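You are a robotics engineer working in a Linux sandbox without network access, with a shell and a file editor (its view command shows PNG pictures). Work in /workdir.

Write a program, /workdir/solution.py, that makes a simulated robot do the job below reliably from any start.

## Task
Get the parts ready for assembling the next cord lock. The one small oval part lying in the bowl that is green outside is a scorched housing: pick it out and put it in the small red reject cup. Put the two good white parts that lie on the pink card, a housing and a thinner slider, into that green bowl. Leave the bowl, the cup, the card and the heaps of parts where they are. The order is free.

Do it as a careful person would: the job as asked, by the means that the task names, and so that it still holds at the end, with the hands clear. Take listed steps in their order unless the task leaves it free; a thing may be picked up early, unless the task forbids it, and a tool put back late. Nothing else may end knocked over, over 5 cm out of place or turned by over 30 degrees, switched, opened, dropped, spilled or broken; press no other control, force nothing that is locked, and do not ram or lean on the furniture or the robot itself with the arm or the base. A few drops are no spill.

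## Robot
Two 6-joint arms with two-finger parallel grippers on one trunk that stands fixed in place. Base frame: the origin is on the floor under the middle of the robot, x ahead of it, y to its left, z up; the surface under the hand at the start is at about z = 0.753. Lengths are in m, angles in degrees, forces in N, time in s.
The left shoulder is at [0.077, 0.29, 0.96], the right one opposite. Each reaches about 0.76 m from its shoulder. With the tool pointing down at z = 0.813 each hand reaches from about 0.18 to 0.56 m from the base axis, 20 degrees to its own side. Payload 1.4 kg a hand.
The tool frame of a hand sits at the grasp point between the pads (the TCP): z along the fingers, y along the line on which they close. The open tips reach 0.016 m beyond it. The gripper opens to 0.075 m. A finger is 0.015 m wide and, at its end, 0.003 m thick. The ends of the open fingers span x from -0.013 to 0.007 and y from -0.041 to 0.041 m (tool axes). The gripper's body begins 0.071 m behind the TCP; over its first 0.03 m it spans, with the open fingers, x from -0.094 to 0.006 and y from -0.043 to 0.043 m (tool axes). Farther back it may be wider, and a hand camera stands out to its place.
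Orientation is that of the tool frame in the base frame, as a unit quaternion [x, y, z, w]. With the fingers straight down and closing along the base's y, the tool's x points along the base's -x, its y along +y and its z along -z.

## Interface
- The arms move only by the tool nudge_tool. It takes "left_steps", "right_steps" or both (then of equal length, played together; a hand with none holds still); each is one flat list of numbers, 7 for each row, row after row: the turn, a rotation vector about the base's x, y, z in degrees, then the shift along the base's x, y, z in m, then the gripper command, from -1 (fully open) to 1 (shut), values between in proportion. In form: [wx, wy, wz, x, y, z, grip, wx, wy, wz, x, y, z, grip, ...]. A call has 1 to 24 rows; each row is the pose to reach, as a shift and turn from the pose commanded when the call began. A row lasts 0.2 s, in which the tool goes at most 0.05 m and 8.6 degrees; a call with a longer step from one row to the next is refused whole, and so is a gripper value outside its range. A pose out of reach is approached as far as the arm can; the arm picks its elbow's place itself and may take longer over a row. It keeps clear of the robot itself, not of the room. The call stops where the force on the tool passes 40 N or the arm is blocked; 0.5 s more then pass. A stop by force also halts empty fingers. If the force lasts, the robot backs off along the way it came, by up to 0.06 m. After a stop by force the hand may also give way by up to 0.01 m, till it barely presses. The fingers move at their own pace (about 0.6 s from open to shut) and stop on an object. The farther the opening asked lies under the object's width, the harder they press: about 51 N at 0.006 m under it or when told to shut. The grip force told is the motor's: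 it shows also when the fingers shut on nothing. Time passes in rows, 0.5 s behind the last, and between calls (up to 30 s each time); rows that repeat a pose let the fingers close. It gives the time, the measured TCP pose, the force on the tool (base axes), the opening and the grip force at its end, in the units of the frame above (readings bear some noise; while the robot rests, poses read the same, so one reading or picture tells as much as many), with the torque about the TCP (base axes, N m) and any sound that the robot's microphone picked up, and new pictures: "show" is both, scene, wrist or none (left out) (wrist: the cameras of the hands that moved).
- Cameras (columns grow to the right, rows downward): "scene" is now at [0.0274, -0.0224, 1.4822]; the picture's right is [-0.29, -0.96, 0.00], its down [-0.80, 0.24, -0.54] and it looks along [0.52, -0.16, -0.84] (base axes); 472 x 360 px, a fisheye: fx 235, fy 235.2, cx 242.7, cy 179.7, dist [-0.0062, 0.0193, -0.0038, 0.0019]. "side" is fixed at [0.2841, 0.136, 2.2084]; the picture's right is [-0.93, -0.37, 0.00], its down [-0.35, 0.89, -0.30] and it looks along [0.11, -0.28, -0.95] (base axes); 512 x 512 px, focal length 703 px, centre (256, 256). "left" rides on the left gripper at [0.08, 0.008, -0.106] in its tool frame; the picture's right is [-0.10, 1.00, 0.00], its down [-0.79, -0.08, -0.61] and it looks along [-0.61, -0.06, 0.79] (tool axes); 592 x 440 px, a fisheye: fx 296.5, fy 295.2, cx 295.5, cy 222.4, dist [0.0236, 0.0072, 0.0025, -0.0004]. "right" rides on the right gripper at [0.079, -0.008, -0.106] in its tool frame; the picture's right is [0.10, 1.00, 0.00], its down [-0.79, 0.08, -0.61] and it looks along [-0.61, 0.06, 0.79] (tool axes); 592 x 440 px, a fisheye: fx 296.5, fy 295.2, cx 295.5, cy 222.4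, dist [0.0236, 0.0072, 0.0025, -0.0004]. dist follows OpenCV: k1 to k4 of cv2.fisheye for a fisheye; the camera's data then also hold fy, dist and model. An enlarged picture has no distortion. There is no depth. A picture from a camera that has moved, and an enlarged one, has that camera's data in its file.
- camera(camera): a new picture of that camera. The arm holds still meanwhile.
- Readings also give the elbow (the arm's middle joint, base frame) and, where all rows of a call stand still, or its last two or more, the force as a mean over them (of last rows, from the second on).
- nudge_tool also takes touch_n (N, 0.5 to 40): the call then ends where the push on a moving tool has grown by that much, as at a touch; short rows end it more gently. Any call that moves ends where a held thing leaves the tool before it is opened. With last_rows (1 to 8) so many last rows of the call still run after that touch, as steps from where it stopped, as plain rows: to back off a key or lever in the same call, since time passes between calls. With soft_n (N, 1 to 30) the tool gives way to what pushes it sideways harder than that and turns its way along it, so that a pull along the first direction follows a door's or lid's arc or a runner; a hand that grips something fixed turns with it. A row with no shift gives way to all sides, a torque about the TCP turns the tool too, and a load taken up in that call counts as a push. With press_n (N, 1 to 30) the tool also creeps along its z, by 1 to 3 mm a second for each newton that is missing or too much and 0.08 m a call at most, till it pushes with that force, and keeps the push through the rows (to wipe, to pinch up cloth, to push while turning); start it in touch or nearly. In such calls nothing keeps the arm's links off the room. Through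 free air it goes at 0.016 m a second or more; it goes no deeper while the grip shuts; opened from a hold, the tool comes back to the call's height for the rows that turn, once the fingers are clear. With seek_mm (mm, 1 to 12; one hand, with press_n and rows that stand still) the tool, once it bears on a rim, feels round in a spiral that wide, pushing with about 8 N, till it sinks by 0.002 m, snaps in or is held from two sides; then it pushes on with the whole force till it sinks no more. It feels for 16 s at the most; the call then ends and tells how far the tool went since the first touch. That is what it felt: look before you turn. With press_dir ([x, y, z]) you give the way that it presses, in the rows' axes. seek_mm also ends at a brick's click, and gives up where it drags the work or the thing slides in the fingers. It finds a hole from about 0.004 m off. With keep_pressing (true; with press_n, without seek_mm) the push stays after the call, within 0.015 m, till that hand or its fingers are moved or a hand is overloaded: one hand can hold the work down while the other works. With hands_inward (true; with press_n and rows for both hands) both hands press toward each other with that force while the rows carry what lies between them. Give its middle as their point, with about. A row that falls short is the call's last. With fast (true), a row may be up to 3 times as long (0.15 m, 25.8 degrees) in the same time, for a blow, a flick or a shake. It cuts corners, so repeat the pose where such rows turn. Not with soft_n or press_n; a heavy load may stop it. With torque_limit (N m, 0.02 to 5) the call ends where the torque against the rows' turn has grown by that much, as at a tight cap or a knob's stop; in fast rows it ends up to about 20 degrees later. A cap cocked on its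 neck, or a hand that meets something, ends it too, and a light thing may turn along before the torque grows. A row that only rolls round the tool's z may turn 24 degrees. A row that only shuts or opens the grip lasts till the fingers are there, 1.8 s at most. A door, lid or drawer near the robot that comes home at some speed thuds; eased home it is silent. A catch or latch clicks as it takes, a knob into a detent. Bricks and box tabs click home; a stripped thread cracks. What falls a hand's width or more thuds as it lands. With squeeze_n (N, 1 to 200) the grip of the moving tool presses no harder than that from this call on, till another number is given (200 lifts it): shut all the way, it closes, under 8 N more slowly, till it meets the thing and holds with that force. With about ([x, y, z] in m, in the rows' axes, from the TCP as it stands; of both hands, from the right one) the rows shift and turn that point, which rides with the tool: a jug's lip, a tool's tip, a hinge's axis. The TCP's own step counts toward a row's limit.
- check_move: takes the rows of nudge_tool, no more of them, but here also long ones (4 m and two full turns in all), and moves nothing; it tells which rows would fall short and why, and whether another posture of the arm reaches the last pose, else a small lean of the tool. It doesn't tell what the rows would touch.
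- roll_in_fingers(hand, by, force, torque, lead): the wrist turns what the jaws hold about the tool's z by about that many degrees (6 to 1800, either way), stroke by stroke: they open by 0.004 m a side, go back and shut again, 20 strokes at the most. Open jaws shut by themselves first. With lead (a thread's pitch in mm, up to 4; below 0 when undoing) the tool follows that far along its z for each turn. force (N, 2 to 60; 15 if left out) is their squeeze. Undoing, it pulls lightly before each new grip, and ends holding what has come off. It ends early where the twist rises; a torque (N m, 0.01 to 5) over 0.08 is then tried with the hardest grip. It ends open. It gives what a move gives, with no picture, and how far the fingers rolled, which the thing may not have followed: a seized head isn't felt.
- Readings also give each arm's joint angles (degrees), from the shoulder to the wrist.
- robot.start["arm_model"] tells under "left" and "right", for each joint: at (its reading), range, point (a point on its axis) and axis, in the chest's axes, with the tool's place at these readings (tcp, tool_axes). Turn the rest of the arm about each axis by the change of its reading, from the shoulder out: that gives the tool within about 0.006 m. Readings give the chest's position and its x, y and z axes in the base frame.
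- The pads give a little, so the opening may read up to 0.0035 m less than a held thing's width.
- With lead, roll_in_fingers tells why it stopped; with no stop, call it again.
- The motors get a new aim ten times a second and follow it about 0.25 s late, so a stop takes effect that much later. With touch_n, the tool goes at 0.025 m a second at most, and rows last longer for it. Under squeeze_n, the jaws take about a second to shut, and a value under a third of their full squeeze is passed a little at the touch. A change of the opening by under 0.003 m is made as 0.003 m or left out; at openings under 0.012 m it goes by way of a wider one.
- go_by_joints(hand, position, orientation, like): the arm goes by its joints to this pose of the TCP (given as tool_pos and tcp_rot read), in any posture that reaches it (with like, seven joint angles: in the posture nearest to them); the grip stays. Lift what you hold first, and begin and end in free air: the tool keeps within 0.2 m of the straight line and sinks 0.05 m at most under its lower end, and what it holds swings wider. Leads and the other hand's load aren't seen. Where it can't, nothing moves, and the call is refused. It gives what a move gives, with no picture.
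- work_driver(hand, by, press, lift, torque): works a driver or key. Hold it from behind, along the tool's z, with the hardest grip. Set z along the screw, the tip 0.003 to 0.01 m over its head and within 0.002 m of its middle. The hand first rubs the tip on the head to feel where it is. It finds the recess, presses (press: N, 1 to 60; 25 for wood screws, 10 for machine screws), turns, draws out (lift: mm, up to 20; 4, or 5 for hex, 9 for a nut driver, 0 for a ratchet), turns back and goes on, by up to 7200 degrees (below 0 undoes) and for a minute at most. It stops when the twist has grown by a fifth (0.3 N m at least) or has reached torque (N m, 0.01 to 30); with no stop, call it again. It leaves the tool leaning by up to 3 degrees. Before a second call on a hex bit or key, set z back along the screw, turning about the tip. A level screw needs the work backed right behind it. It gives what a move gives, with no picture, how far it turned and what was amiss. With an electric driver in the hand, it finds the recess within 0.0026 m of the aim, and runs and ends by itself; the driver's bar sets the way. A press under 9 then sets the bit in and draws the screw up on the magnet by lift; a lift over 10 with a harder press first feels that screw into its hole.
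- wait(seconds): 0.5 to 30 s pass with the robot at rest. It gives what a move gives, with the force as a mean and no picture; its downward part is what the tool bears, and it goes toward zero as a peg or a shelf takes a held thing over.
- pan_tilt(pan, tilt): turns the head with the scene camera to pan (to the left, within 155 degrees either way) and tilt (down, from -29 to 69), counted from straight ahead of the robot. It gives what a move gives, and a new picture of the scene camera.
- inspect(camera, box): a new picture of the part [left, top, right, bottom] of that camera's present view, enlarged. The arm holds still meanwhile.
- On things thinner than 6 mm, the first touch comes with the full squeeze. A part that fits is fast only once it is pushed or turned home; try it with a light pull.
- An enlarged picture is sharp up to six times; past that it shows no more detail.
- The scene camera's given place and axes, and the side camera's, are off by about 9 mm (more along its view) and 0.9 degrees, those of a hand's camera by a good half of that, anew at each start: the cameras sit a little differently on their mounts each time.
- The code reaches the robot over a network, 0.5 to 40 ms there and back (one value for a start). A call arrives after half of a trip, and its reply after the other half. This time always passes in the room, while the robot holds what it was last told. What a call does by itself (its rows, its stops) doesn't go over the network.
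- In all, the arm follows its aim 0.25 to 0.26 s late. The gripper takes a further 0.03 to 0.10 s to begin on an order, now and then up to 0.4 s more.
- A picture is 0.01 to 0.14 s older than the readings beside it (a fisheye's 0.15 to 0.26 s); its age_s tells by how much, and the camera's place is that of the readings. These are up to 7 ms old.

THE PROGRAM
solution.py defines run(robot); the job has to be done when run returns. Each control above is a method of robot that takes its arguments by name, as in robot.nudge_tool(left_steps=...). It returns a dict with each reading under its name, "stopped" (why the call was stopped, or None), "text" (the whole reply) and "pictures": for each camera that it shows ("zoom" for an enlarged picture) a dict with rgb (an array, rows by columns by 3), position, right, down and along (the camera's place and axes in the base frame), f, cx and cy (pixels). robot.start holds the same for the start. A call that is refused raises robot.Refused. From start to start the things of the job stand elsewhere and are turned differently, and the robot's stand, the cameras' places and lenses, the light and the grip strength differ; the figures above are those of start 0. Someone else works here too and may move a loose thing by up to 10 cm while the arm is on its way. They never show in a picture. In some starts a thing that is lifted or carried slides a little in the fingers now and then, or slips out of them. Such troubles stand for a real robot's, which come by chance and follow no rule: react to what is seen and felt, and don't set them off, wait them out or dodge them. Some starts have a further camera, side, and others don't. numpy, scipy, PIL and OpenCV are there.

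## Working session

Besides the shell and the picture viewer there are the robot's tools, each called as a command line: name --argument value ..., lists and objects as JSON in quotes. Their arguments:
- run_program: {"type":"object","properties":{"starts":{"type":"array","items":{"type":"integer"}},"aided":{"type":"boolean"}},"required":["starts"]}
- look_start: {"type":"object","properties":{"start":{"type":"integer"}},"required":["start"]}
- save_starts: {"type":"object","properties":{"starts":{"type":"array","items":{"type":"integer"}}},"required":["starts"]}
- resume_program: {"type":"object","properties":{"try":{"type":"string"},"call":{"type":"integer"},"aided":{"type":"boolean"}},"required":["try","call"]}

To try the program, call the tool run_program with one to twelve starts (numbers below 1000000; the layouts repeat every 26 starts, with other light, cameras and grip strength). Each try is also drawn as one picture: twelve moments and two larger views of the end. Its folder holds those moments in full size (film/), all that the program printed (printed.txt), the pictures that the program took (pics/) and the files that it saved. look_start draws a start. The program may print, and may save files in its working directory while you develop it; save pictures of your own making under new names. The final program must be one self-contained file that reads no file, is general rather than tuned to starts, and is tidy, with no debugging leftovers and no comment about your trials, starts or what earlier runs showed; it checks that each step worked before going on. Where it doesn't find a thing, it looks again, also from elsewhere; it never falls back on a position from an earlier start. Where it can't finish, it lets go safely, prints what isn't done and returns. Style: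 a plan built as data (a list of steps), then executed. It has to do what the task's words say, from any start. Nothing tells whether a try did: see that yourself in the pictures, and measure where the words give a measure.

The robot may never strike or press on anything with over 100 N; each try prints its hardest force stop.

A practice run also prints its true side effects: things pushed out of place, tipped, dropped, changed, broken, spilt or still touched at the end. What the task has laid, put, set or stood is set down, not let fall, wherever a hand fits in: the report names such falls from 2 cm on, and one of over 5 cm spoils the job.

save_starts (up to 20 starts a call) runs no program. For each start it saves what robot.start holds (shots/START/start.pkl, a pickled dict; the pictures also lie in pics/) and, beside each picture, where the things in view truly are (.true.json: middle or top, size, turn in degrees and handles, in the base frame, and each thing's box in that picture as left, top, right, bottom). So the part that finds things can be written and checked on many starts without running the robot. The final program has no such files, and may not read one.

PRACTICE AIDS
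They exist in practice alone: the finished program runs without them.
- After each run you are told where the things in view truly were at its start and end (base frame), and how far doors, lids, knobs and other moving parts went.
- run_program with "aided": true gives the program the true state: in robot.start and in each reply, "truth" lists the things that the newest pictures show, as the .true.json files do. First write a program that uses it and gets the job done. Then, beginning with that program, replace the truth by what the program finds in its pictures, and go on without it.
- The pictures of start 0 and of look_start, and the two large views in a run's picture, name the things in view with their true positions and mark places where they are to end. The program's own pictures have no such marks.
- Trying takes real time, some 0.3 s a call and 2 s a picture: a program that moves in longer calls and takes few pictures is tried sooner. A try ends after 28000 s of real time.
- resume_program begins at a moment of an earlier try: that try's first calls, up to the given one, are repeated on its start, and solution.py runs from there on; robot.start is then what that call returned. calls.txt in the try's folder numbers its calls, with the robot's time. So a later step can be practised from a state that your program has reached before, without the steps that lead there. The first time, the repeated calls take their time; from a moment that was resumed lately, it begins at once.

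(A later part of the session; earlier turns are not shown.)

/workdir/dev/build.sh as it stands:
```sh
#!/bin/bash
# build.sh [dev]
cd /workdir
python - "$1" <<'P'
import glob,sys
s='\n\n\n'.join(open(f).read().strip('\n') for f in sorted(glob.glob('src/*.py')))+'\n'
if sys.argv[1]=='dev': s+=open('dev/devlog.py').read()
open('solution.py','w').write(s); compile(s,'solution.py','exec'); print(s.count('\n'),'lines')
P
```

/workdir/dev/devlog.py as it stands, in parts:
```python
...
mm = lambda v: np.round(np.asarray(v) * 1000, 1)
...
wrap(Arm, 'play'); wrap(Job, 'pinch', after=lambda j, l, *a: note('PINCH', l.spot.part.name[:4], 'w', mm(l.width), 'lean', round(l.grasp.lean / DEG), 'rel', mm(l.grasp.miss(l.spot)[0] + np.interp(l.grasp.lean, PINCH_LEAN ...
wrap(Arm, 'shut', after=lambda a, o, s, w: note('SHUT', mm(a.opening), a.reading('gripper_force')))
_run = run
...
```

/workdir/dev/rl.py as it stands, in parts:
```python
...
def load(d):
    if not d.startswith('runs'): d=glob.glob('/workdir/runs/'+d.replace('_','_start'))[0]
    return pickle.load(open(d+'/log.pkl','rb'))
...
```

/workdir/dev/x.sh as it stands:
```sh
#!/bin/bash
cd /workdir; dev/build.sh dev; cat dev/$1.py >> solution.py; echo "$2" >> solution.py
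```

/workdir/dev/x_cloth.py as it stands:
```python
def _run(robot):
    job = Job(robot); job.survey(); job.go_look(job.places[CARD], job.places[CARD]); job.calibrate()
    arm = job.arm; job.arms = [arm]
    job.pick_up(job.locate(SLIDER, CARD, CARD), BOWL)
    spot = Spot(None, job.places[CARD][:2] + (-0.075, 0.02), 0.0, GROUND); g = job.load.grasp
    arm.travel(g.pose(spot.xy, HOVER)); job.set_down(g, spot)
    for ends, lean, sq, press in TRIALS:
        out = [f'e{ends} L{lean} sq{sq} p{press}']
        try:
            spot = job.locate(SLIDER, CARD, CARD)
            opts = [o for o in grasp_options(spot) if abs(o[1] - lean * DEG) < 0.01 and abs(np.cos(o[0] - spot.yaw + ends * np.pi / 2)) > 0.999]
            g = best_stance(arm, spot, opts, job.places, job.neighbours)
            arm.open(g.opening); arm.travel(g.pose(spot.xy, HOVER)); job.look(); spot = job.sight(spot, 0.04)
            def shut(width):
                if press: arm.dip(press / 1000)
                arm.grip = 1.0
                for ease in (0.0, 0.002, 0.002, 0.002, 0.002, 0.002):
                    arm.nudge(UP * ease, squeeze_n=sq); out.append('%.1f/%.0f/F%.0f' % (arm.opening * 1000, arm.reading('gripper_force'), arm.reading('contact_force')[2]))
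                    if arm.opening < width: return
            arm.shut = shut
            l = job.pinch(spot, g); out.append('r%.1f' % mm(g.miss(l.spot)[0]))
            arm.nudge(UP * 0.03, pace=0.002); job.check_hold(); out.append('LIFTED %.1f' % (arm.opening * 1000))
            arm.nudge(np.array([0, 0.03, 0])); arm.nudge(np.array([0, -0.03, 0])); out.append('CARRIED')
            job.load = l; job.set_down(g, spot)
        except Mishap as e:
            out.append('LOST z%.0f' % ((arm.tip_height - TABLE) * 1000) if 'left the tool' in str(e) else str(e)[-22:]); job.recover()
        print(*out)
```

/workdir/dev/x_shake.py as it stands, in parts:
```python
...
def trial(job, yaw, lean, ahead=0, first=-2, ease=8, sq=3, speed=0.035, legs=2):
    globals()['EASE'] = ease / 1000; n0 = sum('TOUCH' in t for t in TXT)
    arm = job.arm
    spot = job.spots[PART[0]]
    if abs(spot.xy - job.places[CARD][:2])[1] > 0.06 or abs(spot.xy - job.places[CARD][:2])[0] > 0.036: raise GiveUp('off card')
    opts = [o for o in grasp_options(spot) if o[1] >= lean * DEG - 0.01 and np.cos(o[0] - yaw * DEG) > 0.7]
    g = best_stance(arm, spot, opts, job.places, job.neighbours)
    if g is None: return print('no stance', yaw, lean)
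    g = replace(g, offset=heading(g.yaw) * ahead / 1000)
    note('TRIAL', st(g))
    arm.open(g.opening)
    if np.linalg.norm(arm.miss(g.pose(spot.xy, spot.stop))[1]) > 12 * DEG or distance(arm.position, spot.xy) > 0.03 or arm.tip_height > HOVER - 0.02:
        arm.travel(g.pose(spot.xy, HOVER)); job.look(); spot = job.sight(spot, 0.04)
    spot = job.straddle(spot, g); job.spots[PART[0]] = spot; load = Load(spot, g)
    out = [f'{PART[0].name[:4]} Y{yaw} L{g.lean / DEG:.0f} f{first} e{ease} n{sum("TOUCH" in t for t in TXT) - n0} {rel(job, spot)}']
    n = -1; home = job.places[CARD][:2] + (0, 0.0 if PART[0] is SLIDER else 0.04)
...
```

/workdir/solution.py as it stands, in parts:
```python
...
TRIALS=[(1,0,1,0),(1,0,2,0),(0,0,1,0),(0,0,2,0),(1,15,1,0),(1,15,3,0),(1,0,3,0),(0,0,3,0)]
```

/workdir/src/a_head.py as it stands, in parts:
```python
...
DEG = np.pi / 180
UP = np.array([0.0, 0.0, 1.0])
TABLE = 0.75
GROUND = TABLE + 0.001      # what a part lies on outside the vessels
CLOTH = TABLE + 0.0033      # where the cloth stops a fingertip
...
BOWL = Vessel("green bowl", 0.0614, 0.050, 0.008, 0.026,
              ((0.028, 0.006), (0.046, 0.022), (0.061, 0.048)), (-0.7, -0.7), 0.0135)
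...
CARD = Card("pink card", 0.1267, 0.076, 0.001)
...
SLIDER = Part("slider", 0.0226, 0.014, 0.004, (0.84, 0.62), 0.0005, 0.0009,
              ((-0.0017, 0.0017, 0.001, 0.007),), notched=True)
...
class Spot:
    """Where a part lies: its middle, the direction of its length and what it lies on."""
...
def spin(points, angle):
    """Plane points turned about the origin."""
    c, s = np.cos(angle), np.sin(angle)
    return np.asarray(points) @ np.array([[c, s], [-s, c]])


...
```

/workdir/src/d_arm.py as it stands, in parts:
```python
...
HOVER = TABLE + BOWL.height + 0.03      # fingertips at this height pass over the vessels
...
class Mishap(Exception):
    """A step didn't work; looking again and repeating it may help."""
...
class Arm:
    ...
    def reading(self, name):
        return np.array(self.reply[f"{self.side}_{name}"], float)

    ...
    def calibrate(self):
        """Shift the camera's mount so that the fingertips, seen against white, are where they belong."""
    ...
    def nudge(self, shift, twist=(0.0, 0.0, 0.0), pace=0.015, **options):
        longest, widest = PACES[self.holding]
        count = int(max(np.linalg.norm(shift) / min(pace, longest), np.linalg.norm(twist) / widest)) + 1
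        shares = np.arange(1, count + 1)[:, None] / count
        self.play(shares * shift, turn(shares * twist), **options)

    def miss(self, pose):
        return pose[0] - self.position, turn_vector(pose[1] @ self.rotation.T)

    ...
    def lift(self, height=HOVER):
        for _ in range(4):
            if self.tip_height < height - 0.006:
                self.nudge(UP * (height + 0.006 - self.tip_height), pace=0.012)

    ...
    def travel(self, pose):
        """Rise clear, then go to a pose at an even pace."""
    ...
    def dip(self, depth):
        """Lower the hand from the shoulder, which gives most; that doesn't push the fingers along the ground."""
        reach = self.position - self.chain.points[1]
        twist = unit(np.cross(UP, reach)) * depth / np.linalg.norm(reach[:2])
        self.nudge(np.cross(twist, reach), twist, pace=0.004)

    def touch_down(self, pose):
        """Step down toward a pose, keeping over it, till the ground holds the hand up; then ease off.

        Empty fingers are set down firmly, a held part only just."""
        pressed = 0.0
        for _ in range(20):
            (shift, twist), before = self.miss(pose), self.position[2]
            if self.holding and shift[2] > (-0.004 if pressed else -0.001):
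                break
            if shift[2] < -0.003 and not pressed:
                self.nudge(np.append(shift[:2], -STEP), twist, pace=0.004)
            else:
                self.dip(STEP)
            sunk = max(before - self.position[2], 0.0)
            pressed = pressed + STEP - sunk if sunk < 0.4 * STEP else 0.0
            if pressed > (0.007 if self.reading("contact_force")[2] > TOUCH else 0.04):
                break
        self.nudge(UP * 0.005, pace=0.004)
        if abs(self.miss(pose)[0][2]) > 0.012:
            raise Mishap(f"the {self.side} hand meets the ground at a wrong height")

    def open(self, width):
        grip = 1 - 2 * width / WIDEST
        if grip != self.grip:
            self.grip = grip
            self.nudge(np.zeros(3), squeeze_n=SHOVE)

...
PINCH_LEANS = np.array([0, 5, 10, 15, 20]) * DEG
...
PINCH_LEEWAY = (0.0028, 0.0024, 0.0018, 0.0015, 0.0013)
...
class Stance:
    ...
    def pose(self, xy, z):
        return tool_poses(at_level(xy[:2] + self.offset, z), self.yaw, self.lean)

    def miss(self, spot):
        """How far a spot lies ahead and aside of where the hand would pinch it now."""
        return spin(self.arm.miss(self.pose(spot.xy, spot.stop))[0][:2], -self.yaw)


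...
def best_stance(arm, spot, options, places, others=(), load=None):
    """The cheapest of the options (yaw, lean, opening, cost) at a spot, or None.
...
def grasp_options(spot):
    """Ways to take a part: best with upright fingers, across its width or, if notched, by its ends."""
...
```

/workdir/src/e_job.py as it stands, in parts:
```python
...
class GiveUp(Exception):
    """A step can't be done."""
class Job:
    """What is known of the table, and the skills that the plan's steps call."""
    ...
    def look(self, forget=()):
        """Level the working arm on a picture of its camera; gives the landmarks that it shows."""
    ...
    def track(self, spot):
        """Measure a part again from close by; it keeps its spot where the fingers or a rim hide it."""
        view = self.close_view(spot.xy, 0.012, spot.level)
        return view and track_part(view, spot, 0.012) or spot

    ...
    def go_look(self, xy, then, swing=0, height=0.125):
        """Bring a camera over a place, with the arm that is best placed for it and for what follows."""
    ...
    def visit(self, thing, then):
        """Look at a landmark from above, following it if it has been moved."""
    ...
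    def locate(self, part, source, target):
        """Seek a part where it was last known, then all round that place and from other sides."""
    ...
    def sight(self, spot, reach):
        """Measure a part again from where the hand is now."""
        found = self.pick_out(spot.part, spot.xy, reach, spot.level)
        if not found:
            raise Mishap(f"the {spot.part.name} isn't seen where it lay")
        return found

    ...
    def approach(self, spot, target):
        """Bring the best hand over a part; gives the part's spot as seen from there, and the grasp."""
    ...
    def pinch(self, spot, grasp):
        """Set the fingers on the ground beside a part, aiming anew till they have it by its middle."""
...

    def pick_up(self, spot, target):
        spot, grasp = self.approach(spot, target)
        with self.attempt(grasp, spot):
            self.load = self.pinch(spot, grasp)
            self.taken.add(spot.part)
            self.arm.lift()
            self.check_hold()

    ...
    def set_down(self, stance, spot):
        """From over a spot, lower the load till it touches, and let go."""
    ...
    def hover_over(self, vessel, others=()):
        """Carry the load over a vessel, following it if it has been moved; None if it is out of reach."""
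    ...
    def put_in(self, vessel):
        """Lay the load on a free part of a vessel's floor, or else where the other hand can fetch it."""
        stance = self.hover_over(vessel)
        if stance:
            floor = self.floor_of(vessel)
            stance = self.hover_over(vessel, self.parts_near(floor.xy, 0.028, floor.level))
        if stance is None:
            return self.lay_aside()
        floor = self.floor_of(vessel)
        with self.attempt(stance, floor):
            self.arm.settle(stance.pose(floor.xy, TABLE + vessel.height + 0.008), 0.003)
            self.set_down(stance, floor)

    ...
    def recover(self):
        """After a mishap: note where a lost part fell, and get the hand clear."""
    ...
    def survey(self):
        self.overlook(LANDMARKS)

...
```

```bash
cd /workdir && cat > dev/x_cloth2.py <<'E'


def _run(robot):
    global PINCH_AHEAD, PINCH_LEEWAY
    job = Job(robot); job.survey(); job.go_look(job.places[CARD], job.places[CARD]); job.calibrate()
    arm = job.arm; job.arms = [arm]
    job.pick_up(job.locate(SLIDER, CARD, CARD), BOWL)
    spot = Spot(None, job.places[CARD][:2] + (-0.085, 0.02), 0.0, GROUND); g = job.load.grasp
    arm.travel(g.pose(spot.xy, HOVER)); job.set_down(g, spot)
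    PINCH_AHEAD = (0.005, 0.002, 0.0, -0.0003, -0.0005); PINCH_LEEWAY = (0.002, 0.002, 0.0012, 0.0011, 0.001)
    for lean, mode, press in TRIALS:
        out = [f'L{lean} {mode} p{press}']
        try:
            spot = job.locate(SLIDER, CARD, CARD)
            opts = [o for o in grasp_options(spot) if abs(o[1] - lean * DEG) < 0.01 and abs(np.cos(o[0] - spot.yaw + np.pi / 2)) > 0.999]
            g = best_stance(arm, spot, opts, job.places, job.neighbours)
            if g is None: print(*out, 'no stance'); continue
            arm.open(g.opening); arm.travel(g.pose(spot.xy, HOVER)); job.look(); spot = job.sight(spot, 0.04)
            def shut(width):
                if press: arm.dip(press / 1000)
                rep = lambda: out.append('%.1f/%.0f/F%.0f' % (arm.opening * 1000, arm.reading('gripper_force'), arm.reading('contact_force')[2]))
                if mode == 'pos':
                    arm.open(width - 0.0011); rep()
                    return
                arm.grip = 1.0
                for ease in (0.0, 0.003, 0.003, 0.003, 0.003, 0.003):
                    arm.nudge(UP * ease, squeeze_n=3); rep()
                    if arm.opening < width: return
            arm.shut = shut
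            l = job.pinch(spot, g); out.append('r%.1f' % mm(g.miss(l.spot)[0] + np.interp(g.lean, PINCH_LEANS, PINCH_AHEAD)))
            arm.nudge(UP * (0.03 + press / 1000), pace=0.003)
            s2 = job.track(l.spot); out.append('LIFTED? op %.1f gf %.0f seen %s' % (arm.opening * 1000, arm.reading('gripper_force'), 'no' if s2 is l.spot else mm(s2.xy - l.spot.xy)))
            arm.nudge(np.array([0, 0.03, 0])); arm.nudge(np.array([0, -0.03, 0])); out.append('CARRIED op %.1f' % (arm.opening * 1000))
            arm.touch_down(g.pose(spot.xy, spot.stop)); arm.open(g.opening); arm.lift()
        except Mishap as e:
            out.append('LOST z%.0f' % ((arm.tip_height - TABLE) * 1000) if 'left the tool' in str(e) else str(e)[-110:-70] if 'force' in str(e) else str(e)[-22:]); job.recover()
        print(*out)
E
dev/x.sh x_cloth2 "TRIALS = [(20,'pos',0),(20,'pos',12),(30,'pos',0),(30,'pos',12),(20,'sq',0),(30,'sq',6),(40,'pos',6),(10,'pos',12)]"
```

```text
1567 lines
```

run_program --starts '[22,31]' --aided true

```text
start 22: the program ran to its end; ended at 520 s after 425 calls; force stops 4, the hardest at 291 N; side effects: none; picture: runs/035_start22/film.png
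truly, at the start (base frame, m): scorched cord lock housing middle [0.38, 0.1, 0.761], turned 90.0 degrees; reject cup middle [0.395, -0.189, 0.768], turned 9.0 degrees; cord lock housing middle [0.48, -0.01, 0.754], turned 90.0 degrees; weighing bowl middle [0.38, 0.1, 0.775], turned 90.0 degrees; cord lock slider middle [0.481, -0.05, 0.753], turned 90.0 degrees; cord lock housing middle [0.72, -0.563, 0.768], turned 10.0 degrees; cord lock housing middle [0.695, -0.556, 0.766], turned -152.0 degrees; cord lock housing middle [0.72, -0.527, 0.763], turned 168.0 degrees; cord lock housing middle [0.709, -0.538, 0.769], turned 123.0 degrees; cord lock housing middle [0.733, -0.538, 0.767], turned 174.0 degrees; cord lock housing middle [0.692, -0.529, 0.765], turned 139.0 degrees; cord lock housing middle [0.662, -0.556, 0.759], turned -32.0 degrees; cord lock housing middle [0.681, -0.576, 0.766], turned -59.0 degrees; cord lock housing middle [0.714, -0.515, 0.77], turned 23.0 degrees; cord lock housing middle [0.702, -0.486, 0.757], turned -139.0 degrees; cord lock housing middle [0.692, -0.507, 0.76], turned 6.0 degrees
truly, at the end (base frame, m): scorched cord lock housing middle [0.38, 0.1, 0.761], turned 90.0 degrees; reject cup middle [0.395, -0.189, 0.768], turned 9.0 degrees; cord lock housing middle [0.48, -0.01, 0.754], turned 90.0 degrees; weighing bowl middle [0.38, 0.1, 0.775], turned 90.0 degrees; cord lock slider middle [0.377, -0.007, 0.752], turned 92.0 degrees; cord lock housing middle [0.681, -0.521, 0.753], turned 145.0 degrees; cord lock housing middle [0.72, -0.563, 0.768], turned 10.0 degrees; cord lock housing middle [0.695, -0.556, 0.766], turned -152.0 degrees; cord lock housing middle [0.72, -0.527, 0.763], turned 168.0 degrees; cord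 lock housing middle [0.709, -0.538, 0.769], turned 123.0 degrees; cord lock housing middle [0.733, -0.538, 0.767], turned 174.0 degrees; cord lock housing middle [0.692, -0.529, 0.765], turned 139.0 degrees; cord lock housing middle [0.662, -0.556, 0.759], turned -32.0 degrees; cord lock housing middle [0.681, -0.576, 0.766], turned -59.0 degrees; cord lock housing middle [0.714, -0.515, 0.77], turned 23.0 degrees; cord lock housing middle [0.702, -0.486, 0.757], turned -139.0 degrees
L20 pos p0 21.5/0/F3 r-1.6 LIFTED? op 21.5 gf 0 seen [-4.2 -3.1] CARRIED op 21.5
L20 pos p12 ol passed its limit at 40 N (the reading
L30 pos p0 ol passed its limit at 42 N (the reading
L30 pos p12 l passed its limit at 291 N (the reading
L20 sq p0 22.1/5/F6 r-0.3 LOST z5
L30 sq p6 ol passed its limit at 40 N (the reading
L40 pos p6 21.5/1/F6 r-1.2 LIFTED? op 21.5 gf 0 seen [ 4.8 -0.6] CARRIED op 21.5
L10 pos p12 22.1/5/F8 r-0.5 LOST z4
robot s 520, calls 413, real s 1172

start 31: the program ran to its end; ended at 695 s after 575 calls; force stops 1, the hardest at 47 N; side effects: none; picture: runs/035_start31/film.png
truly, at the start (base frame, m): scorched cord lock housing middle [0.38, 0.1, 0.761], turned 90.0 degrees; reject cup middle [0.31, -0.154, 0.768], turned 54.0 degrees; cord lock housing middle [0.48, -0.01, 0.754], turned 90.0 degrees; weighing bowl middle [0.38, 0.1, 0.775], turned 90.0 degrees; cord lock slider middle [0.481, -0.05, 0.753], turned 90.0 degrees; cord lock housing middle [0.72, -0.563, 0.768], turned 10.0 degrees; cord lock housing middle [0.695, -0.556, 0.766], turned -152.0 degrees; cord lock housing middle [0.72, -0.527, 0.763], turned 168.0 degrees; cord lock housing middle [0.709, -0.538, 0.769], turned 123.0 degrees; cord lock housing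 middle [0.733, -0.538, 0.767], turned 174.0 degrees; cord lock housing middle [0.692, -0.529, 0.765], turned 139.0 degrees; cord lock housing middle [0.662, -0.556, 0.759], turned -32.0 degrees; cord lock housing middle [0.681, -0.576, 0.766], turned -59.0 degrees; cord lock housing middle [0.714, -0.515, 0.77], turned 23.0 degrees; cord lock housing middle [0.702, -0.486, 0.757], turned -139.0 degrees; cord lock housing middle [0.692, -0.507, 0.76], turned 6.0 degrees
truly, at the end (base frame, m): scorched cord lock housing middle [0.38, 0.1, 0.761], turned 90.0 degrees; reject cup middle [0.31, -0.154, 0.768], turned 54.0 degrees; cord lock housing middle [0.48, -0.01, 0.754], turned 90.0 degrees; weighing bowl middle [0.38, 0.1, 0.775], turned 90.0 degrees; cord lock slider middle [0.386, -0.05, 0.752], turned 93.0 degrees; cord lock housing middle [0.72, -0.563, 0.768], turned 10.0 degrees; cord lock housing middle [0.695, -0.556, 0.766], turned -152.0 degrees; cord lock housing middle [0.72, -0.527, 0.763], turned 168.0 degrees; cord lock housing middle [0.709, -0.538, 0.769], turned 123.0 degrees; cord lock housing middle [0.733, -0.538, 0.767], turned 174.0 degrees; cord lock housing middle [0.692, -0.529, 0.765], turned 139.0 degrees; cord lock housing middle [0.662, -0.556, 0.759], turned -32.0 degrees; cord lock housing middle [0.681, -0.576, 0.766], turned -59.0 degrees; cord lock housing middle [0.714, -0.515, 0.77], turned 23.0 degrees; cord lock housing middle [0.702, -0.486, 0.757], turned -139.0 degrees; cord lock housing middle [0.707, -0.503, 0.753], turned -58.0 degrees
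L20 pos p0 22.1/0/F6 LOST z6
L20 pos p12 21.4/0/F10 he slider by its sides
L30 pos p0 21.8/0/F4 LOST z5
L30 pos p12 19.7/0/F12 he slider by its sides
L20 sq p0 21.4/3/F6 he slider by its sides
L30 sq p6 ol passed its limit at 47 N (the reading
L40 pos p6 22.1/1/F8 21.8/1/F10 21.4/0/F8 he slider by its sides
L10 pos p12 22.4/0/F11 the slider has turned
robot s 696, calls 563, real s 1538
```

```bash
cd /workdir && for r in 035_start22 035_start31; do grep -n -B6 "!! play the .* force" runs/$r/notes.txt | cut -c1-190; echo ----; done | head -70
```

```text
151-129 175.9 TOUCH miss [ 1.8  0.7 -1.1] [ 0.1 -0.4 -0.1]
152-129 175.9 feel [ 0.   2.8 -1.4]
153-130 175.9 track slider@[365.1 -15.1] 69 - 1.94 from heel [-0.9  1.1]
154-131 177.4    nudge [0. 0. 0.] got [ 0.5  1.  -0.3] tw [0. 0. 0.] tip z 3.1 F [-3.5 -2.1  3.3] op 25.1
155-132 177.4 track slider@[365.2 -15.4] 69 - 1.90 from heel [-0.7 -0.3]
156-133 179.4    nudge [ -4.1  -3.9 -12. ] got [-0.3  0.5 -0.9] tw [-1.2  1.3  0. ] tip z 2.1 F [-2.3 -2.   8.2] op 25.1
157:134 180.7 !! play the right arm stopped: stopped in row 3 (right hand): the force on the tool passed its limit at 40 N (the readings are from after the stop); the commanded pose is now t
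--
191-165 219.8    nudge [0. 0. 5.] got [ 0.1 -0.1  0.3] tw [0. 0. 0.] tip z 2.8 F [-2.1 -2.8  6.3] op 36.0
192-165 219.8 TOUCH miss [0.2 0.2 0.4] [ 0.4  0.2 -0.1]
193-165 219.8 feel [-0.2  2.8 -1.1]
194-166 219.8 track slider@[360.7 -13.2] 62 - 1.85 from heel [-0.7 -3.9]
195-167 221.5    nudge [0. 0. 0.] got [1.1 1.7 0.3] tw [0. 0. 0.] tip z 3.7 F [-1.6 -2.3  4.5] op 24.8
196-168 221.5 track slider@[363.3  -9. ] 62 - 1.71 from heel [-0.6 -1.1]
197:169 222.7 !! play the right arm stopped: stopped in row 3 (right hand): the force on the tool passed its limit at 42 N (the readings are from after the stop); the commanded pose is now t
--
265-228 295.3 TOUCH miss [ 0.4  0.4 -0.4] [ 1.  -0.2  0.2]
266-228 295.3 feel [-0.1  2.8 -1.2]
267-229 295.3 track slider@[355.8 -15.7] 64 - 1.81 from heel [-1.3 -3. ]
268-230 296.8    nudge [0. 0. 0.] got [ 2.1  2.4 -0.3] tw [0. 0. 0.] tip z 3.3 F [-1.7 -1.6  4.7] op 24.8
269-231 296.8 track slider@[359.7 -10.1] 65 - 1.73 from heel [-1.2  0.3]
270-232 298.7    nudge [ -4.1  -4.  -12. ] got [-0.2  0.1 -0.9] tw [-1.2  1.2  0. ] tip z 2.3 F [-4.  -2.2  9.9] op 24.4
271:233 299.4 !! play the right arm stopped: stopped in row 1 (right hand): the force on the tool passed its limit at 291 N (the readings are from after the stop); the commanded pose is now 
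--
384-332 421.6 TOUCH miss [-0.6 -1.  -0. ] [-0.   0.3 -0.4]
385-332 421.6 feel [-0.4  2.8 -0.7]
386-333 421.6 track slider@[361.4  -5.9] 74 - 1.86 from heel [-0.  -0.5]
387-334 423.4    nudge [0. 0. 0.] got [0.3 0.4 0.1] tw [0. 0. 0.] tip z 3.4 F [-0.1 -0.2  7.8] op 24.8
388-335 423.4 track slider@[361.9  -5.9] 74 - 1.74 from heel [ 0.2 -0.9]
389-336 424.9    nudge [-2. -2. -6.] got [-0.1  0.2 -0.4] tw [-0.6  0.6  0. ] tip z 3.0 F [-2.3 -1.6  7.5] op 24.8
390:337 425.7 !! play the right arm stopped: stopped in row 1 (right hand): the force on the tool passed its limit at 40 N (the readings are from after the stop); the commanded pose is now t
----
385-333 416.1 TOUCH miss [-0.1  0.3 -0.4] [ 0.2  0.  -0. ]
386-333 416.1 feel [-1.1  2.6  6.5]
387-334 416.1 track slider@[371.5 -52.2] 96 - 1.73 from heel [-0.6  0. ]
388-335 417.8    nudge [0. 0. 0.] got [0.  0.3 0. ] tw [0. 0. 0.] tip z 3.3 F [-1.8 -0.8  5.8] op 25.2
389-336 417.8 track slider@[371.5 -52.2] 96 - 1.65 from heel [-0.6 -0.2]
390-337 419.3    nudge [-2.3 -1.9 -6. ] got [-0.1  0.3 -0.5] tw [-0.6  0.7  0. ] tip z 2.8 F [-4.  -1.8  8.6] op 24.8
391:338 420.1 !! play the right arm stopped: stopped in row 1 (right hand): the force on the tool passed its limit at 47 N (the readings are from after the stop); the commanded pose is now t
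----
```

```bash
cd /workdir && for d in runs/0{1,2,3}*_start*; do if [ -f $d/notes.txt ]; then n=$(grep -c "SHUT" $d/notes.txt); f=$(grep -o "passed its limit at [0-9]* N" $d/notes.txt | awk '{printf "%s ",$5}'); echo "${d##*/} shuts $n stops $f"; fi; done | awk '{ if (NF>4) print; t+=$3 } END {print "total shuts", t}'
```

```text
016_start4 shuts 11 stops 83 
017_start4 shuts 0 stops 58 
034_start22 shuts 1 stops 40 40 
034_start31 shuts 1 stops 66 
035_start22 shuts 1 stops 40 42 291 40 
035_start31 shuts 1 stops 47 
total shuts 207
```

```bash
cd /workdir && head -c 600 runs/016_start4/printed.txt; echo; head -c 400 runs/017_start4/printed.txt; echo; for r in 016_start4 017_start4; do grep -n -B4 "passed its limit" runs/$r/notes.txt | cut -c1-170; done
python - <<'P'
import re
p='src/e_job.py'; s=open(p).read()
s=s.replace('''    def pick_up(self, spot, target):
        spot, grasp = self.approach(spot, target)
        with''','''    def too_flat(self, spot):
        """On the bare cloth a thin part lies so low that closing fingertips would ride up on it and jam."""
        card = self.places[CARD]
        beyond = np.abs(spin(spot.xy - card[:2], -card[2])) - np.array([CARD.length, CARD.width]) / 2
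        return not spot.vessel and beyond.max() > 0 and TABLE + spot.part.height < CLOTH + 0.001

    def pick_up(self, spot, target):
        spot, grasp = self.approach(spot, target)
        if self.too_flat(spot):
            self.visit(CARD, spot.xy)
            if self.too_flat(spot):
                raise GiveUp(f"the {spot.part.name} lies on the bare cloth, too flat to be pinched safely")
            raise Mishap(f"the {CARD.name} isn't where it was")
        with''')
s=s.replace('''        stance = self.hover_over(vessel)
        if stance:''','''        stance = self.hover_over(vessel, [self.spots[part] for part in self.placed])
        if stance:''')
open(p,'w').write(s)
P
dev/build.sh dev
```

```text
lean 0 q0 press 0 n3 at [-2. -1.] miss [2.7 1.5] roll -0.4 | Fz 9 sank 0.0 | 13.5/9 | 13.5/16 | up 13.5 | moved 13.5 | 12.9/52 | OK
lean 10 q0 press 0 n2 at [8. 4.] miss [-0.3 -1.2] roll -0.3 | Fz 6 sank 0.0 | 13.7/14 | 13.5/16 | up 13.5 | moved 13.5 | 13.1/53 | OK
lean 10 q0 press 20 n1 at [4. 1.] miss [-1.1  1.5] roll -0.9 | Fz 14 sank 1.5 | 13.3/15 | 13.3/16 | up 13.1 | moved 13.1 | 12.9/34 | OK
lean 15 q0 press 0 n1 at [ 3. -1.] miss [-1.4  1.2] roll -0.5 | Fz 8 sank 0.0 | 13.5/11 | 13.3/16 | up 13.3 | moved 13.3 | 12.9/53 | OK
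lean 15 q0 press 20 n2 at [10. -3.] miss [0.7 0.1] roll -0.5 |
L0 q0 p0 sq4 a0 n2 at [ 1. -0.] rel [ 1.1 -0.8] roll -0.5 | Fz 6 | 13.7/7.1 | [1.2 0.3] -1 | h2 13.7 | up 13.7/7.6 | moved 13.7/6.9 | OK
L0 q0 p0 sq2 a0 n1 at [-64. -30.] rel [2.4 2.5] roll -0.5 | Fz 10 | 31.2/3.4 | [2.3 2.5] -0 | h2 0.0 | up 0.0/0.0 | moved 0.0/0.0
L0 q0 p10 sq4 a0 n1 at [-64. -29.] rel [2.6 2.4] roll -0.4 | sank 0.8 [2.  2.2] | Fz 13 | 28.1/2.7 | [2.  2.2] -0 | h3 8.0 | up 0.2/0
571-487 607.0    nudge [0. 0. 0.] got [ 0.5  0.1 -0.3] tw [0. 0. 0.] tip z 3.1 F [-5.3 -2.3 11.4] op 19.9
572-488 607.0 track slider@[ 426.9 -114. ] 65 - 1.57 from heel [0.1 0. ]
573-488 607.0 STRADDLE [-0.6 -0.2]
574-489 608.6    nudge [ -0.  -0. -20.] got [ 0.   0.8 -1.5] tw [0. 0. 0.] tip z 1.6 F [-7.  -3.6 19.7] op 19.8
575:490 609.9 !! play the right arm stopped: stopped in row 2 (right hand): the force on the tool passed its limit at 83 N (the readings are from after the stop); the com
368-327 565.5 track slider@[ 418.8 -123.5] 95 - 1.84 from heel [1.5 2.7]
369-328 571.6    nudge [0. 0. 0.] got [0. 0. 0.] tw [0. 0. 0.] tip z 2.3 F [-4.2 -1.3 15.8] op 27.7
370-329 571.6 track slider@[ 418.8 -123.6] 95 - 1.84 from heel [1.5 2.7]
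371-330 574.4    nudge [ 0.  0. 30.] got [ 0.2 -0.2  2.2] tw [0. 0. 0.] tip z 4.6 F [4.  3.6 6. ] op 15.6
372:331 575.2 !! play the right arm stopped: stopped in row 2 (right hand): the force on the tool passed its limit at 58 N (the readings are from after the stop); the com
1578 lines
```

run_program --starts '[89,71,46,51,59,52,55,62]' --aided true

```text
start 89: the program ran to its end; ended at 256 s after 211 calls; force stops 0; side effects: none; picture: runs/036_start89/film.png
truly, at the start (base frame, m): scorched cord lock housing middle [0.53, 0.15, 0.761], turned 90.0 degrees; reject cup middle [0.442, -0.133, 0.768], turned 137.0 degrees; cord lock housing middle [0.63, 0.04, 0.754], turned 90.0 degrees; weighing bowl middle [0.53, 0.15, 0.775], turned 90.0 degrees; cord lock slider middle [0.631, 0.0, 0.753], turned 90.0 degrees; cord lock housing middle [0.87, -0.513, 0.768], turned 10.0 degrees; cord lock housing middle [0.845, -0.506, 0.766], turned -152.0 degrees; cord lock housing middle [0.859, -0.488, 0.769], turned 123.0 degrees; cord lock housing middle [0.883, -0.488, 0.767], turned 174.0 degrees; cord lock housing middle [0.842, -0.479, 0.765], turned 139.0 degrees; cord lock housing middle [0.812, -0.506, 0.759], turned -32.0 degrees; cord lock housing middle [0.864, -0.465, 0.77], turned 23.0 degrees; cord lock housing middle [0.852, -0.436, 0.757], turned -139.0 degrees; cord lock housing middle [0.842, -0.457, 0.76], turned 6.0 degrees; cord lock housing middle [0.825, -0.514, 0.768], turned 114.0 degrees; cord lock housing middle [0.859, -0.432, 0.763], turned -93.0 degrees
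truly, at the end (base frame, m): scorched cord lock housing middle [0.434, -0.151, 0.761], turned -97.0 degrees; reject cup middle [0.442, -0.133, 0.768], turned 137.0 degrees; cord lock housing middle [0.543, 0.147, 0.761], turned 70.0 degrees; weighing bowl middle [0.53, 0.15, 0.775], turned 90.0 degrees; cord lock slider middle [0.518, 0.155, 0.76], turned 67.0 degrees; cord lock housing middle [0.87, -0.513, 0.768], turned 10.0 degrees; cord lock housing middle [0.845, -0.506, 0.766], turned -152.0 degrees; cord lock housing middle [0.859, -0.488, 0.769], turned 123.0 degrees; cord lock housing middle [0.883, -0.488, 0.767], turned 174.0 degrees; cord lock housing middle [0.842, -0.479, 0.765], turned 139.0 degrees; cord lock housing middle [0.812, -0.506, 0.759], turned -32.0 degrees; cord lock housing middle [0.864, -0.465, 0.77], turned 23.0 degrees; cord lock housing middle [0.852, -0.436, 0.757], turned -139.0 degrees; cord lock housing middle [0.842, -0.457, 0.76], turned 6.0 degrees; cord lock housing middle [0.825, -0.514, 0.768], turned 114.0 degrees; cord lock housing middle [0.859, -0.432, 0.763], turned -93.0 degrees
Done.
robot s 256, calls 172, real s 689

start 71: the program ran to its end; ended at 367 s after 470 calls; force stops 0; side effects: none; picture: runs/036_start71/film.png
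truly, at the start (base frame, m): scorched cord lock housing middle [0.339, -0.269, 0.761], turned 45.0 degrees; reject cup middle [0.202, -0.214, 0.768], turned -8.0 degrees; cord lock housing middle [0.332, -0.417, 0.754], turned 45.0 degrees; weighing bowl middle [0.339, -0.269, 0.775], turned 45.0 degrees; cord lock slider middle [0.305, -0.446, 0.753], turned 45.0 degrees; cord lock housing middle [0.111, -0.978, 0.768], turned -35.0 degrees; cord lock housing middle [0.098, -0.955, 0.766], turned 163.0 degrees; cord lock housing middle [0.1, -0.942, 0.76], turned -147.0 degrees; cord lock housing middle [0.136, -0.953, 0.763], turned 123.0 degrees; cord lock housing middle [0.12, -0.953, 0.769], turned 78.0 degrees; cord lock housing middle [0.138, -0.97, 0.767], turned 129.0 degrees; cord lock housing middle [0.115, -0.934, 0.765], turned 94.0 degrees; cord lock housing middle [0.074, -0.932, 0.759], turned -77.0 degrees; cord lock housing middle [0.074, -0.96, 0.766], turned -104.0 degrees; cord lock housing middle [0.14, -0.94, 0.77], turned -22.0 degrees; cord lock housing middle [0.13, -0.918, 0.76], turned -40.0 degrees
truly, at the end (base frame, m): scorched cord lock housing middle [0.277, -0.471, 0.754], turned -47.0 degrees; reject cup middle [0.202, -0.214, 0.768], turned -8.0 degrees; cord lock housing middle [0.334, -0.273, 0.761], turned 6.0 degrees; weighing bowl middle [0.339, -0.269, 0.775], turned 45.0 degrees; cord lock slider middle [0.339, -0.256, 0.76], turned -2.0 degrees; cord lock housing middle [0.112, -0.92, 0.753], turned 100.0 degrees; cord lock housing middle [0.111, -0.978, 0.768], turned -35.0 degrees; cord lock housing middle [0.098, -0.955, 0.766], turned 163.0 degrees; cord lock housing middle [0.1, -0.942, 0.76], turned -147.0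 degrees; cord lock housing middle [0.136, -0.953, 0.763], turned 123.0 degrees; cord lock housing middle [0.12, -0.953, 0.769], turned 78.0 degrees; cord lock housing middle [0.138, -0.97, 0.767], turned 129.0 degrees; cord lock housing middle [0.115, -0.934, 0.765], turned 94.0 degrees; cord lock housing middle [0.074, -0.932, 0.759], turned -77.0 degrees; cord lock housing middle [0.074, -0.96, 0.766], turned -104.0 degrees; cord lock housing middle [0.14, -0.94, 0.77], turned -22.0 degrees
Looking again: the right arm doesn't get to its place.
Looking again: the right arm doesn't get to its place.
Looking again: the right arm doesn't get to its place.
Looking again: the right arm doesn't get to its place.
Looking again: the right arm doesn't get to its place.
Looking again: the right arm doesn't get to its place.
Looking again: the right hand meets the ground at a wrong height.
Looking again: the right hand meets the ground at a wrong height.
Not done: put the scorched housing in the red cup (the right hand meets the ground at a wrong height)
robot s 367, calls 257, real s 1112

start 46: the program ran to its end; ended at 229 s after 272 calls; force stops 0; side effects: none; picture: runs/036_start46/film.png
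truly, at the start (base frame, m): scorched cord lock housing middle [0.48, 0.05, 0.761], turned 90.0 degrees; reject cup middle [0.399, -0.175, 0.768], turned 156.0 degrees; cord lock housing middle [0.58, -0.06, 0.754], turned 90.0 degrees; weighing bowl middle [0.48, 0.05, 0.775], turned 90.0 degrees; cord lock slider middle [0.581, -0.1, 0.753], turned 90.0 degrees; cord lock housing middle [0.82, -0.613, 0.768], turned 10.0 degrees; cord lock housing middle [0.794, -0.606, 0.766], turned -152.0 degrees; cord lock housing middle [0.82, -0.577, 0.763], turned 168.0 degrees; cord lock housing middle [0.824, -0.608, 0.76], turned -83.0 degrees; cord lock housing middle [0.809, -0.589, 0.769], turned 123.0 degrees; cord lock housing middle [0.833, -0.588, 0.767], turned 174.0 degrees; cord lock housing middle [0.792, -0.579, 0.765], turned 139.0 degrees; cord lock housing middle [0.762, -0.607, 0.759], turned -32.0 degrees; cord lock housing middle [0.814, -0.565, 0.77], turned 23.0 degrees; cord lock housing middle [0.791, -0.557, 0.76], turned 6.0 degrees; cord lock housing middle [0.774, -0.614, 0.768], turned 114.0 degrees
truly, at the end (base frame, m): scorched cord lock housing middle [0.392, -0.187, 0.761], turned 74.0 degrees; reject cup middle [0.397, -0.174, 0.768], turned 155.0 degrees; cord lock housing middle [0.488, 0.059, 0.761], turned 135.0 degrees; weighing bowl middle [0.481, 0.049, 0.775], turned 90.0 degrees; cord lock slider middle [0.473, 0.043, 0.76], turned 133.0 degrees; cord lock housing middle [0.82, -0.613, 0.768], turned 10.0 degrees; cord lock housing middle [0.794, -0.606, 0.766], turned -152.0 degrees; cord lock housing middle [0.82, -0.577, 0.763], turned 168.0 degrees; cord lock housing middle [0.824, -0.608, 0.76], turned -83.0 degrees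; cord lock housing middle [0.809, -0.589, 0.769], turned 123.0 degrees; cord lock housing middle [0.833, -0.588, 0.767], turned 174.0 degrees; cord lock housing middle [0.792, -0.579, 0.765], turned 139.0 degrees; cord lock housing middle [0.762, -0.607, 0.759], turned -32.0 degrees; cord lock housing middle [0.814, -0.565, 0.77], turned 23.0 degrees; cord lock housing middle [0.791, -0.557, 0.76], turned 6.0 degrees; cord lock housing middle [0.774, -0.614, 0.768], turned 114.0 degrees
Done.
robot s 229, calls 164, real s 636

start 51: the program ran to its end; ended at 233 s after 277 calls; force stops 0; side effects: none; picture: runs/036_start51/film.png
truly, at the start (base frame, m): scorched cord lock housing middle [0.48, 0.05, 0.761], turned 90.0 degrees; reject cup middle [0.385, -0.108, 0.768], turned -142.0 degrees; cord lock housing middle [0.58, -0.06, 0.754], turned 90.0 degrees; weighing bowl middle [0.48, 0.05, 0.775], turned 90.0 degrees; cord lock slider middle [0.581, -0.1, 0.753], turned 90.0 degrees; cord lock housing middle [0.82, -0.613, 0.768], turned 10.0 degrees; cord lock housing middle [0.795, -0.606, 0.766], turned -152.0 degrees; cord lock housing middle [0.82, -0.577, 0.763], turned 168.0 degrees; cord lock housing middle [0.809, -0.588, 0.769], turned 123.0 degrees; cord lock housing middle [0.833, -0.588, 0.767], turned 174.0 degrees; cord lock housing middle [0.792, -0.579, 0.765], turned 139.0 degrees; cord lock housing middle [0.762, -0.606, 0.759], turned -32.0 degrees; cord lock housing middle [0.781, -0.626, 0.766], turned -59.0 degrees; cord lock housing middle [0.814, -0.565, 0.77], turned 23.0 degrees; cord lock housing middle [0.802, -0.536, 0.757], turned -139.0 degrees; cord lock housing middle [0.792, -0.557, 0.76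], turned 6.0 degrees
truly, at the end (base frame, m): scorched cord lock housing middle [0.389, -0.121, 0.761], turned 127.0 degrees; reject cup middle [0.385, -0.108, 0.768], turned -142.0 degrees; cord lock housing middle [0.472, 0.046, 0.761], turned 132.0 degrees; weighing bowl middle [0.48, 0.05, 0.775], turned 90.0 degrees; cord lock slider middle [0.492, 0.061, 0.76], turned 130.0 degrees; cord lock housing middle [0.82, -0.613, 0.768], turned 10.0 degrees; cord lock housing middle [0.795, -0.606, 0.766], turned -152.0 degrees; cord lock housing middle [0.82, -0.577, 0.763], turned 168.0 degrees; cord lock housing middle [0.809, -0.588, 0.769], turned 123.0 degrees; cord lock housing middle [0.833, -0.588, 0.767], turned 174.0 degrees; cord lock housing middle [0.792, -0.579, 0.765], turned 139.0 degrees; cord lock housing middle [0.762, -0.606, 0.759], turned -32.0 degrees; cord lock housing middle [0.781, -0.626, 0.766], turned -59.0 degrees; cord lock housing middle [0.814, -0.565, 0.77], turned 23.0 degrees; cord lock housing middle [0.802, -0.536, 0.757], turned -139.0 degrees; cord lock housing middle [0.792, -0.557, 0.76], turned 6.0 degrees
Done.
robot s 233, calls 163, real s 647

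start 59: the program ran to its end; ended at 200 s after 219 calls; force stops 0; side effects: none; picture: runs/036_start59/film.png
truly, at the start (base frame, m): scorched cord lock housing middle [0.48, 0.0, 0.761], turned 90.0 degrees; reject cup middle [0.436, -0.176, 0.768], turned -92.0 degrees; cord lock housing middle [0.58, -0.11, 0.754], turned 90.0 degrees; weighing bowl middle [0.48, 0.0, 0.775], turned 90.0 degrees; cord lock slider middle [0.581, -0.15, 0.753], turned 90.0 degrees; cord lock housing middle [0.82, -0.663, 0.768], turned 10.0 degrees; cord lock housing middle [0.794, -0.656, 0.766], turned -152.0 degrees; cord lock housing middle [0.82, -0.627, 0.763], turned 168.0 degrees; cord lock housing middle [0.809, -0.639, 0.769], turned 123.0 degrees; cord lock housing middle [0.833, -0.638, 0.767], turned 174.0 degrees; cord lock housing middle [0.792, -0.629, 0.765], turned 139.0 degrees; cord lock housing middle [0.762, -0.657, 0.759], turned -32.0 degrees; cord lock housing middle [0.781, -0.677, 0.766], turned -59.0 degrees; cord lock housing middle [0.814, -0.615, 0.77], turned 23.0 degrees; cord lock housing middle [0.802, -0.586, 0.757], turned -139.0 degrees; cord lock housing middle [0.791, -0.607, 0.76], turned 6.0 degrees
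truly, at the end (base frame, m): scorched cord lock housing middle [0.453, -0.174, 0.761], turned 8.0 degrees; reject cup middle [0.438, -0.176, 0.768], turned -92.0 degrees; cord lock housing middle [0.475, -0.004, 0.761], turned 128.0 degrees; weighing bowl middle [0.48, 0.0, 0.775], turned 90.0 degrees; cord lock slider middle [0.492, 0.011, 0.76], turned 128.0 degrees; cord lock housing middle [0.82, -0.663, 0.768], turned 10.0 degrees; cord lock housing middle [0.794, -0.656, 0.766], turned -152.0 degrees; cord lock housing middle [0.82, -0.627, 0.763], turned 168.0 degrees; cord lock housing middle [0.809, -0.639, 0.769], turned 123.0 degrees; cord lock housing middle [0.833, -0.638, 0.767], turned 174.0 degrees; cord lock housing middle [0.792, -0.629, 0.765], turned 139.0 degrees; cord lock housing middle [0.762, -0.657, 0.759], turned -32.0 degrees; cord lock housing middle [0.814, -0.615, 0.77], turned 23.0 degrees; cord lock housing middle [0.802, -0.586, 0.757], turned -139.0 degrees; cord lock housing middle [0.791, -0.607, 0.76], turned 6.0 degrees; cord lock housing middle [0.774, -0.664, 0.768], turned 114.0 degrees
Done.
robot s 200, calls 143, real s 565

start 52: the program ran to its end; ended at 239 s after 275 calls; force stops 0; side effects: housing was dropped, not set down; cord lock housing was let fall 6 cm into its place; picture: runs/036_start52/film.png
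truly, at the start (base frame, m): scorched cord lock housing middle [0.43, 0.05, 0.761], turned 90.0 degrees; reject cup middle [0.309, -0.125, 0.768], turned 66.0 degrees; cord lock housing middle [0.53, -0.06, 0.754], turned 90.0 degrees; weighing bowl middle [0.43, 0.05, 0.775], turned 90.0 degrees; cord lock slider middle [0.531, -0.1, 0.753], turned 90.0 degrees; cord lock housing middle [0.77, -0.613, 0.768], turned 10.0 degrees; cord lock housing middle [0.745, -0.606, 0.766], turned -152.0 degrees; cord lock housing middle [0.737, -0.595, 0.76], turned -102.0 degrees; cord lock housing middle [0.77, -0.577, 0.763], turned 168.0 degrees; cord lock housing middle [0.759, -0.588, 0.769], turned 123.0 degrees; cord lock housing middle [0.783, -0.588, 0.767], turned 174.0 degrees; cord lock housing middle [0.742, -0.579, 0.765], turned 139.0 degrees; cord lock housing middle [0.712, -0.606, 0.759], turned -32.0 degrees; cord lock housing middle [0.731, -0.626, 0.766], turned -59.0 degrees; cord lock housing middle [0.764, -0.565, 0.77], turned 23.0 degrees; cord lock housing middle [0.752, -0.536, 0.757], turned -139.0 degrees
truly, at the end (base frame, m): scorched cord lock housing middle [0.294, -0.126, 0.761], turned -3.0 degrees; reject cup middle [0.309, -0.125, 0.768], turned 66.0 degrees; cord lock housing middle [0.434, 0.05, 0.761], turned -133.0 degrees; weighing bowl middle [0.429, 0.05, 0.775], turned 90.0 degrees; cord lock slider middle [0.409, 0.054, 0.76], turned 71.0 degrees; cord lock housing middle [0.77, -0.613, 0.768], turned 10.0 degrees; cord lock housing middle [0.745, -0.606, 0.766], turned -152.0 degrees; cord lock housing middle [0.737, -0.595, 0.76], turned -102.0 degrees; cord lock housing middle [0.77, -0.577, 0.763], turned 168.0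 degrees; cord lock housing middle [0.759, -0.588, 0.769], turned 123.0 degrees; cord lock housing middle [0.783, -0.588, 0.767], turned 174.0 degrees; cord lock housing middle [0.742, -0.579, 0.765], turned 139.0 degrees; cord lock housing middle [0.712, -0.606, 0.759], turned -32.0 degrees; cord lock housing middle [0.731, -0.626, 0.766], turned -59.0 degrees; cord lock housing middle [0.764, -0.565, 0.77], turned 23.0 degrees; cord lock housing middle [0.752, -0.536, 0.757], turned -139.0 degrees
Looking again: the right arm stopped: stopped in row 5 (right hand): the held thing left the tool; the commanded pose is now the measured one.
Done.
robot s 239, calls 159, real s 641

start 55: the program ran to its end; ended at 270 s after 299 calls; force stops 0; side effects: slider in work was dropped, not set down; cord lock slider was let fall 8 cm into its place; picture: runs/036_start55/film.png
truly, at the start (base frame, m): scorched cord lock housing middle [0.43, 0.05, 0.761], turned 90.0 degrees; reject cup middle [0.425, -0.214, 0.768], turned -155.0 degrees; cord lock housing middle [0.53, -0.06, 0.754], turned 90.0 degrees; weighing bowl middle [0.43, 0.05, 0.775], turned 90.0 degrees; cord lock slider middle [0.531, -0.1, 0.753], turned 90.0 degrees; cord lock housing middle [0.77, -0.613, 0.768], turned 10.0 degrees; cord lock housing middle [0.744, -0.606, 0.766], turned -152.0 degrees; cord lock housing middle [0.77, -0.577, 0.763], turned 168.0 degrees; cord lock housing middle [0.759, -0.589, 0.769], turned 123.0 degrees; cord lock housing middle [0.783, -0.588, 0.767], turned 174.0 degrees; cord lock housing middle [0.742, -0.579, 0.765], turned 139.0 degrees; cord lock housing middle [0.712, -0.607, 0.759], turned -32.0 degrees; cord lock housing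 middle [0.731, -0.627, 0.766], turned -59.0 degrees; cord lock housing middle [0.764, -0.565, 0.77], turned 23.0 degrees; cord lock housing middle [0.752, -0.536, 0.757], turned -139.0 degrees; cord lock housing middle [0.741, -0.557, 0.76], turned 6.0 degrees
truly, at the end (base frame, m): scorched cord lock housing middle [0.427, -0.218, 0.761], turned -119.0 degrees; reject cup middle [0.425, -0.214, 0.768], turned -155.0 degrees; cord lock housing middle [0.441, 0.046, 0.761], turned 37.0 degrees; weighing bowl middle [0.43, 0.05, 0.775], turned 90.0 degrees; cord lock slider middle [0.377, 0.325, 0.752], turned -174.0 degrees; cord lock housing middle [0.77, -0.613, 0.768], turned 10.0 degrees; cord lock housing middle [0.744, -0.606, 0.766], turned -152.0 degrees; cord lock housing middle [0.77, -0.577, 0.763], turned 168.0 degrees; cord lock housing middle [0.759, -0.589, 0.769], turned 123.0 degrees; cord lock housing middle [0.783, -0.588, 0.767], turned 174.0 degrees; cord lock housing middle [0.742, -0.579, 0.765], turned 139.0 degrees; cord lock housing middle [0.712, -0.607, 0.759], turned -32.0 degrees; cord lock housing middle [0.731, -0.627, 0.766], turned -59.0 degrees; cord lock housing middle [0.764, -0.565, 0.77], turned 23.0 degrees; cord lock housing middle [0.741, -0.557, 0.76], turned 6.0 degrees; cord lock housing middle [0.724, -0.614, 0.768], turned 114.0 degrees
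Looking again: the right arm stopped: stopped in row 24 (right hand): the held thing left the tool; the commanded pose is now the measured one.
Looking again: the right arm stopped: stopped in row 4 (right hand): the held thing left the tool; the commanded pose is now the measured one.
Not done: put the slider in the green bowl (the slider can't be seen)
robot s 270, calls 171, real s 728

start 62: the program ran to its end; ended at 223 s after 290 calls; force stops 0; side effects: none; picture: runs/036_start62/film.png
truly, at the start (base frame, m): scorched cord lock housing middle [0.43, 0.1, 0.761], turned 90.0 degrees; reject cup middle [0.333, -0.08, 0.768], turned 110.0 degrees; cord lock housing middle [0.53, -0.01, 0.754], turned 90.0 degrees; weighing bowl middle [0.43, 0.1, 0.775], turned 90.0 degrees; cord lock slider middle [0.531, -0.05, 0.753], turned 90.0 degrees; cord lock housing middle [0.77, -0.563, 0.768], turned 10.0 degrees; cord lock housing middle [0.745, -0.556, 0.766], turned -152.0 degrees; cord lock housing middle [0.77, -0.527, 0.763], turned 168.0 degrees; cord lock housing middle [0.759, -0.538, 0.769], turned 123.0 degrees; cord lock housing middle [0.783, -0.538, 0.767], turned 174.0 degrees; cord lock housing middle [0.742, -0.529, 0.765], turned 139.0 degrees; cord lock housing middle [0.712, -0.556, 0.759], turned -32.0 degrees; cord lock housing middle [0.731, -0.576, 0.766], turned -59.0 degrees; cord lock housing middle [0.764, -0.515, 0.77], turned 23.0 degrees; cord lock housing middle [0.752, -0.486, 0.757], turned -139.0 degrees; cord lock housing middle [0.742, -0.507, 0.76], turned 6.0 degrees
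truly, at the end (base frame, m): scorched cord lock housing middle [0.32, -0.088, 0.761], turned 38.0 degrees; reject cup middle [0.331, -0.078, 0.768], turned 109.0 degrees; cord lock housing middle [0.439, 0.094, 0.761], turned 54.0 degrees; weighing bowl middle [0.43, 0.1, 0.775], turned 90.0 degrees; cord lock slider middle [0.418, 0.103, 0.76], turned 81.0 degrees; cord lock housing middle [0.77, -0.563, 0.768], turned 10.0 degrees; cord lock housing middle [0.745, -0.556, 0.766], turned -152.0 degrees; cord lock housing middle [0.77, -0.527, 0.763], turned 168.0 degrees; cord lock housing middle [0.759, -0.538, 0.769], turned 123.0 degrees; cord lock housing middle [0.783, -0.538, 0.767], turned 174.0 degrees; cord lock housing middle [0.742, -0.529, 0.765], turned 139.0 degrees; cord lock housing middle [0.712, -0.556, 0.759], turned -32.0 degrees; cord lock housing middle [0.731, -0.576, 0.766], turned -59.0 degrees; cord lock housing middle [0.764, -0.515, 0.77], turned 23.0 degrees; cord lock housing middle [0.752, -0.486, 0.757], turned -139.0 degrees; cord lock housing middle [0.742, -0.507, 0.76], turned 6.0 degrees
Done.
robot s 223, calls 149, real s 614
```

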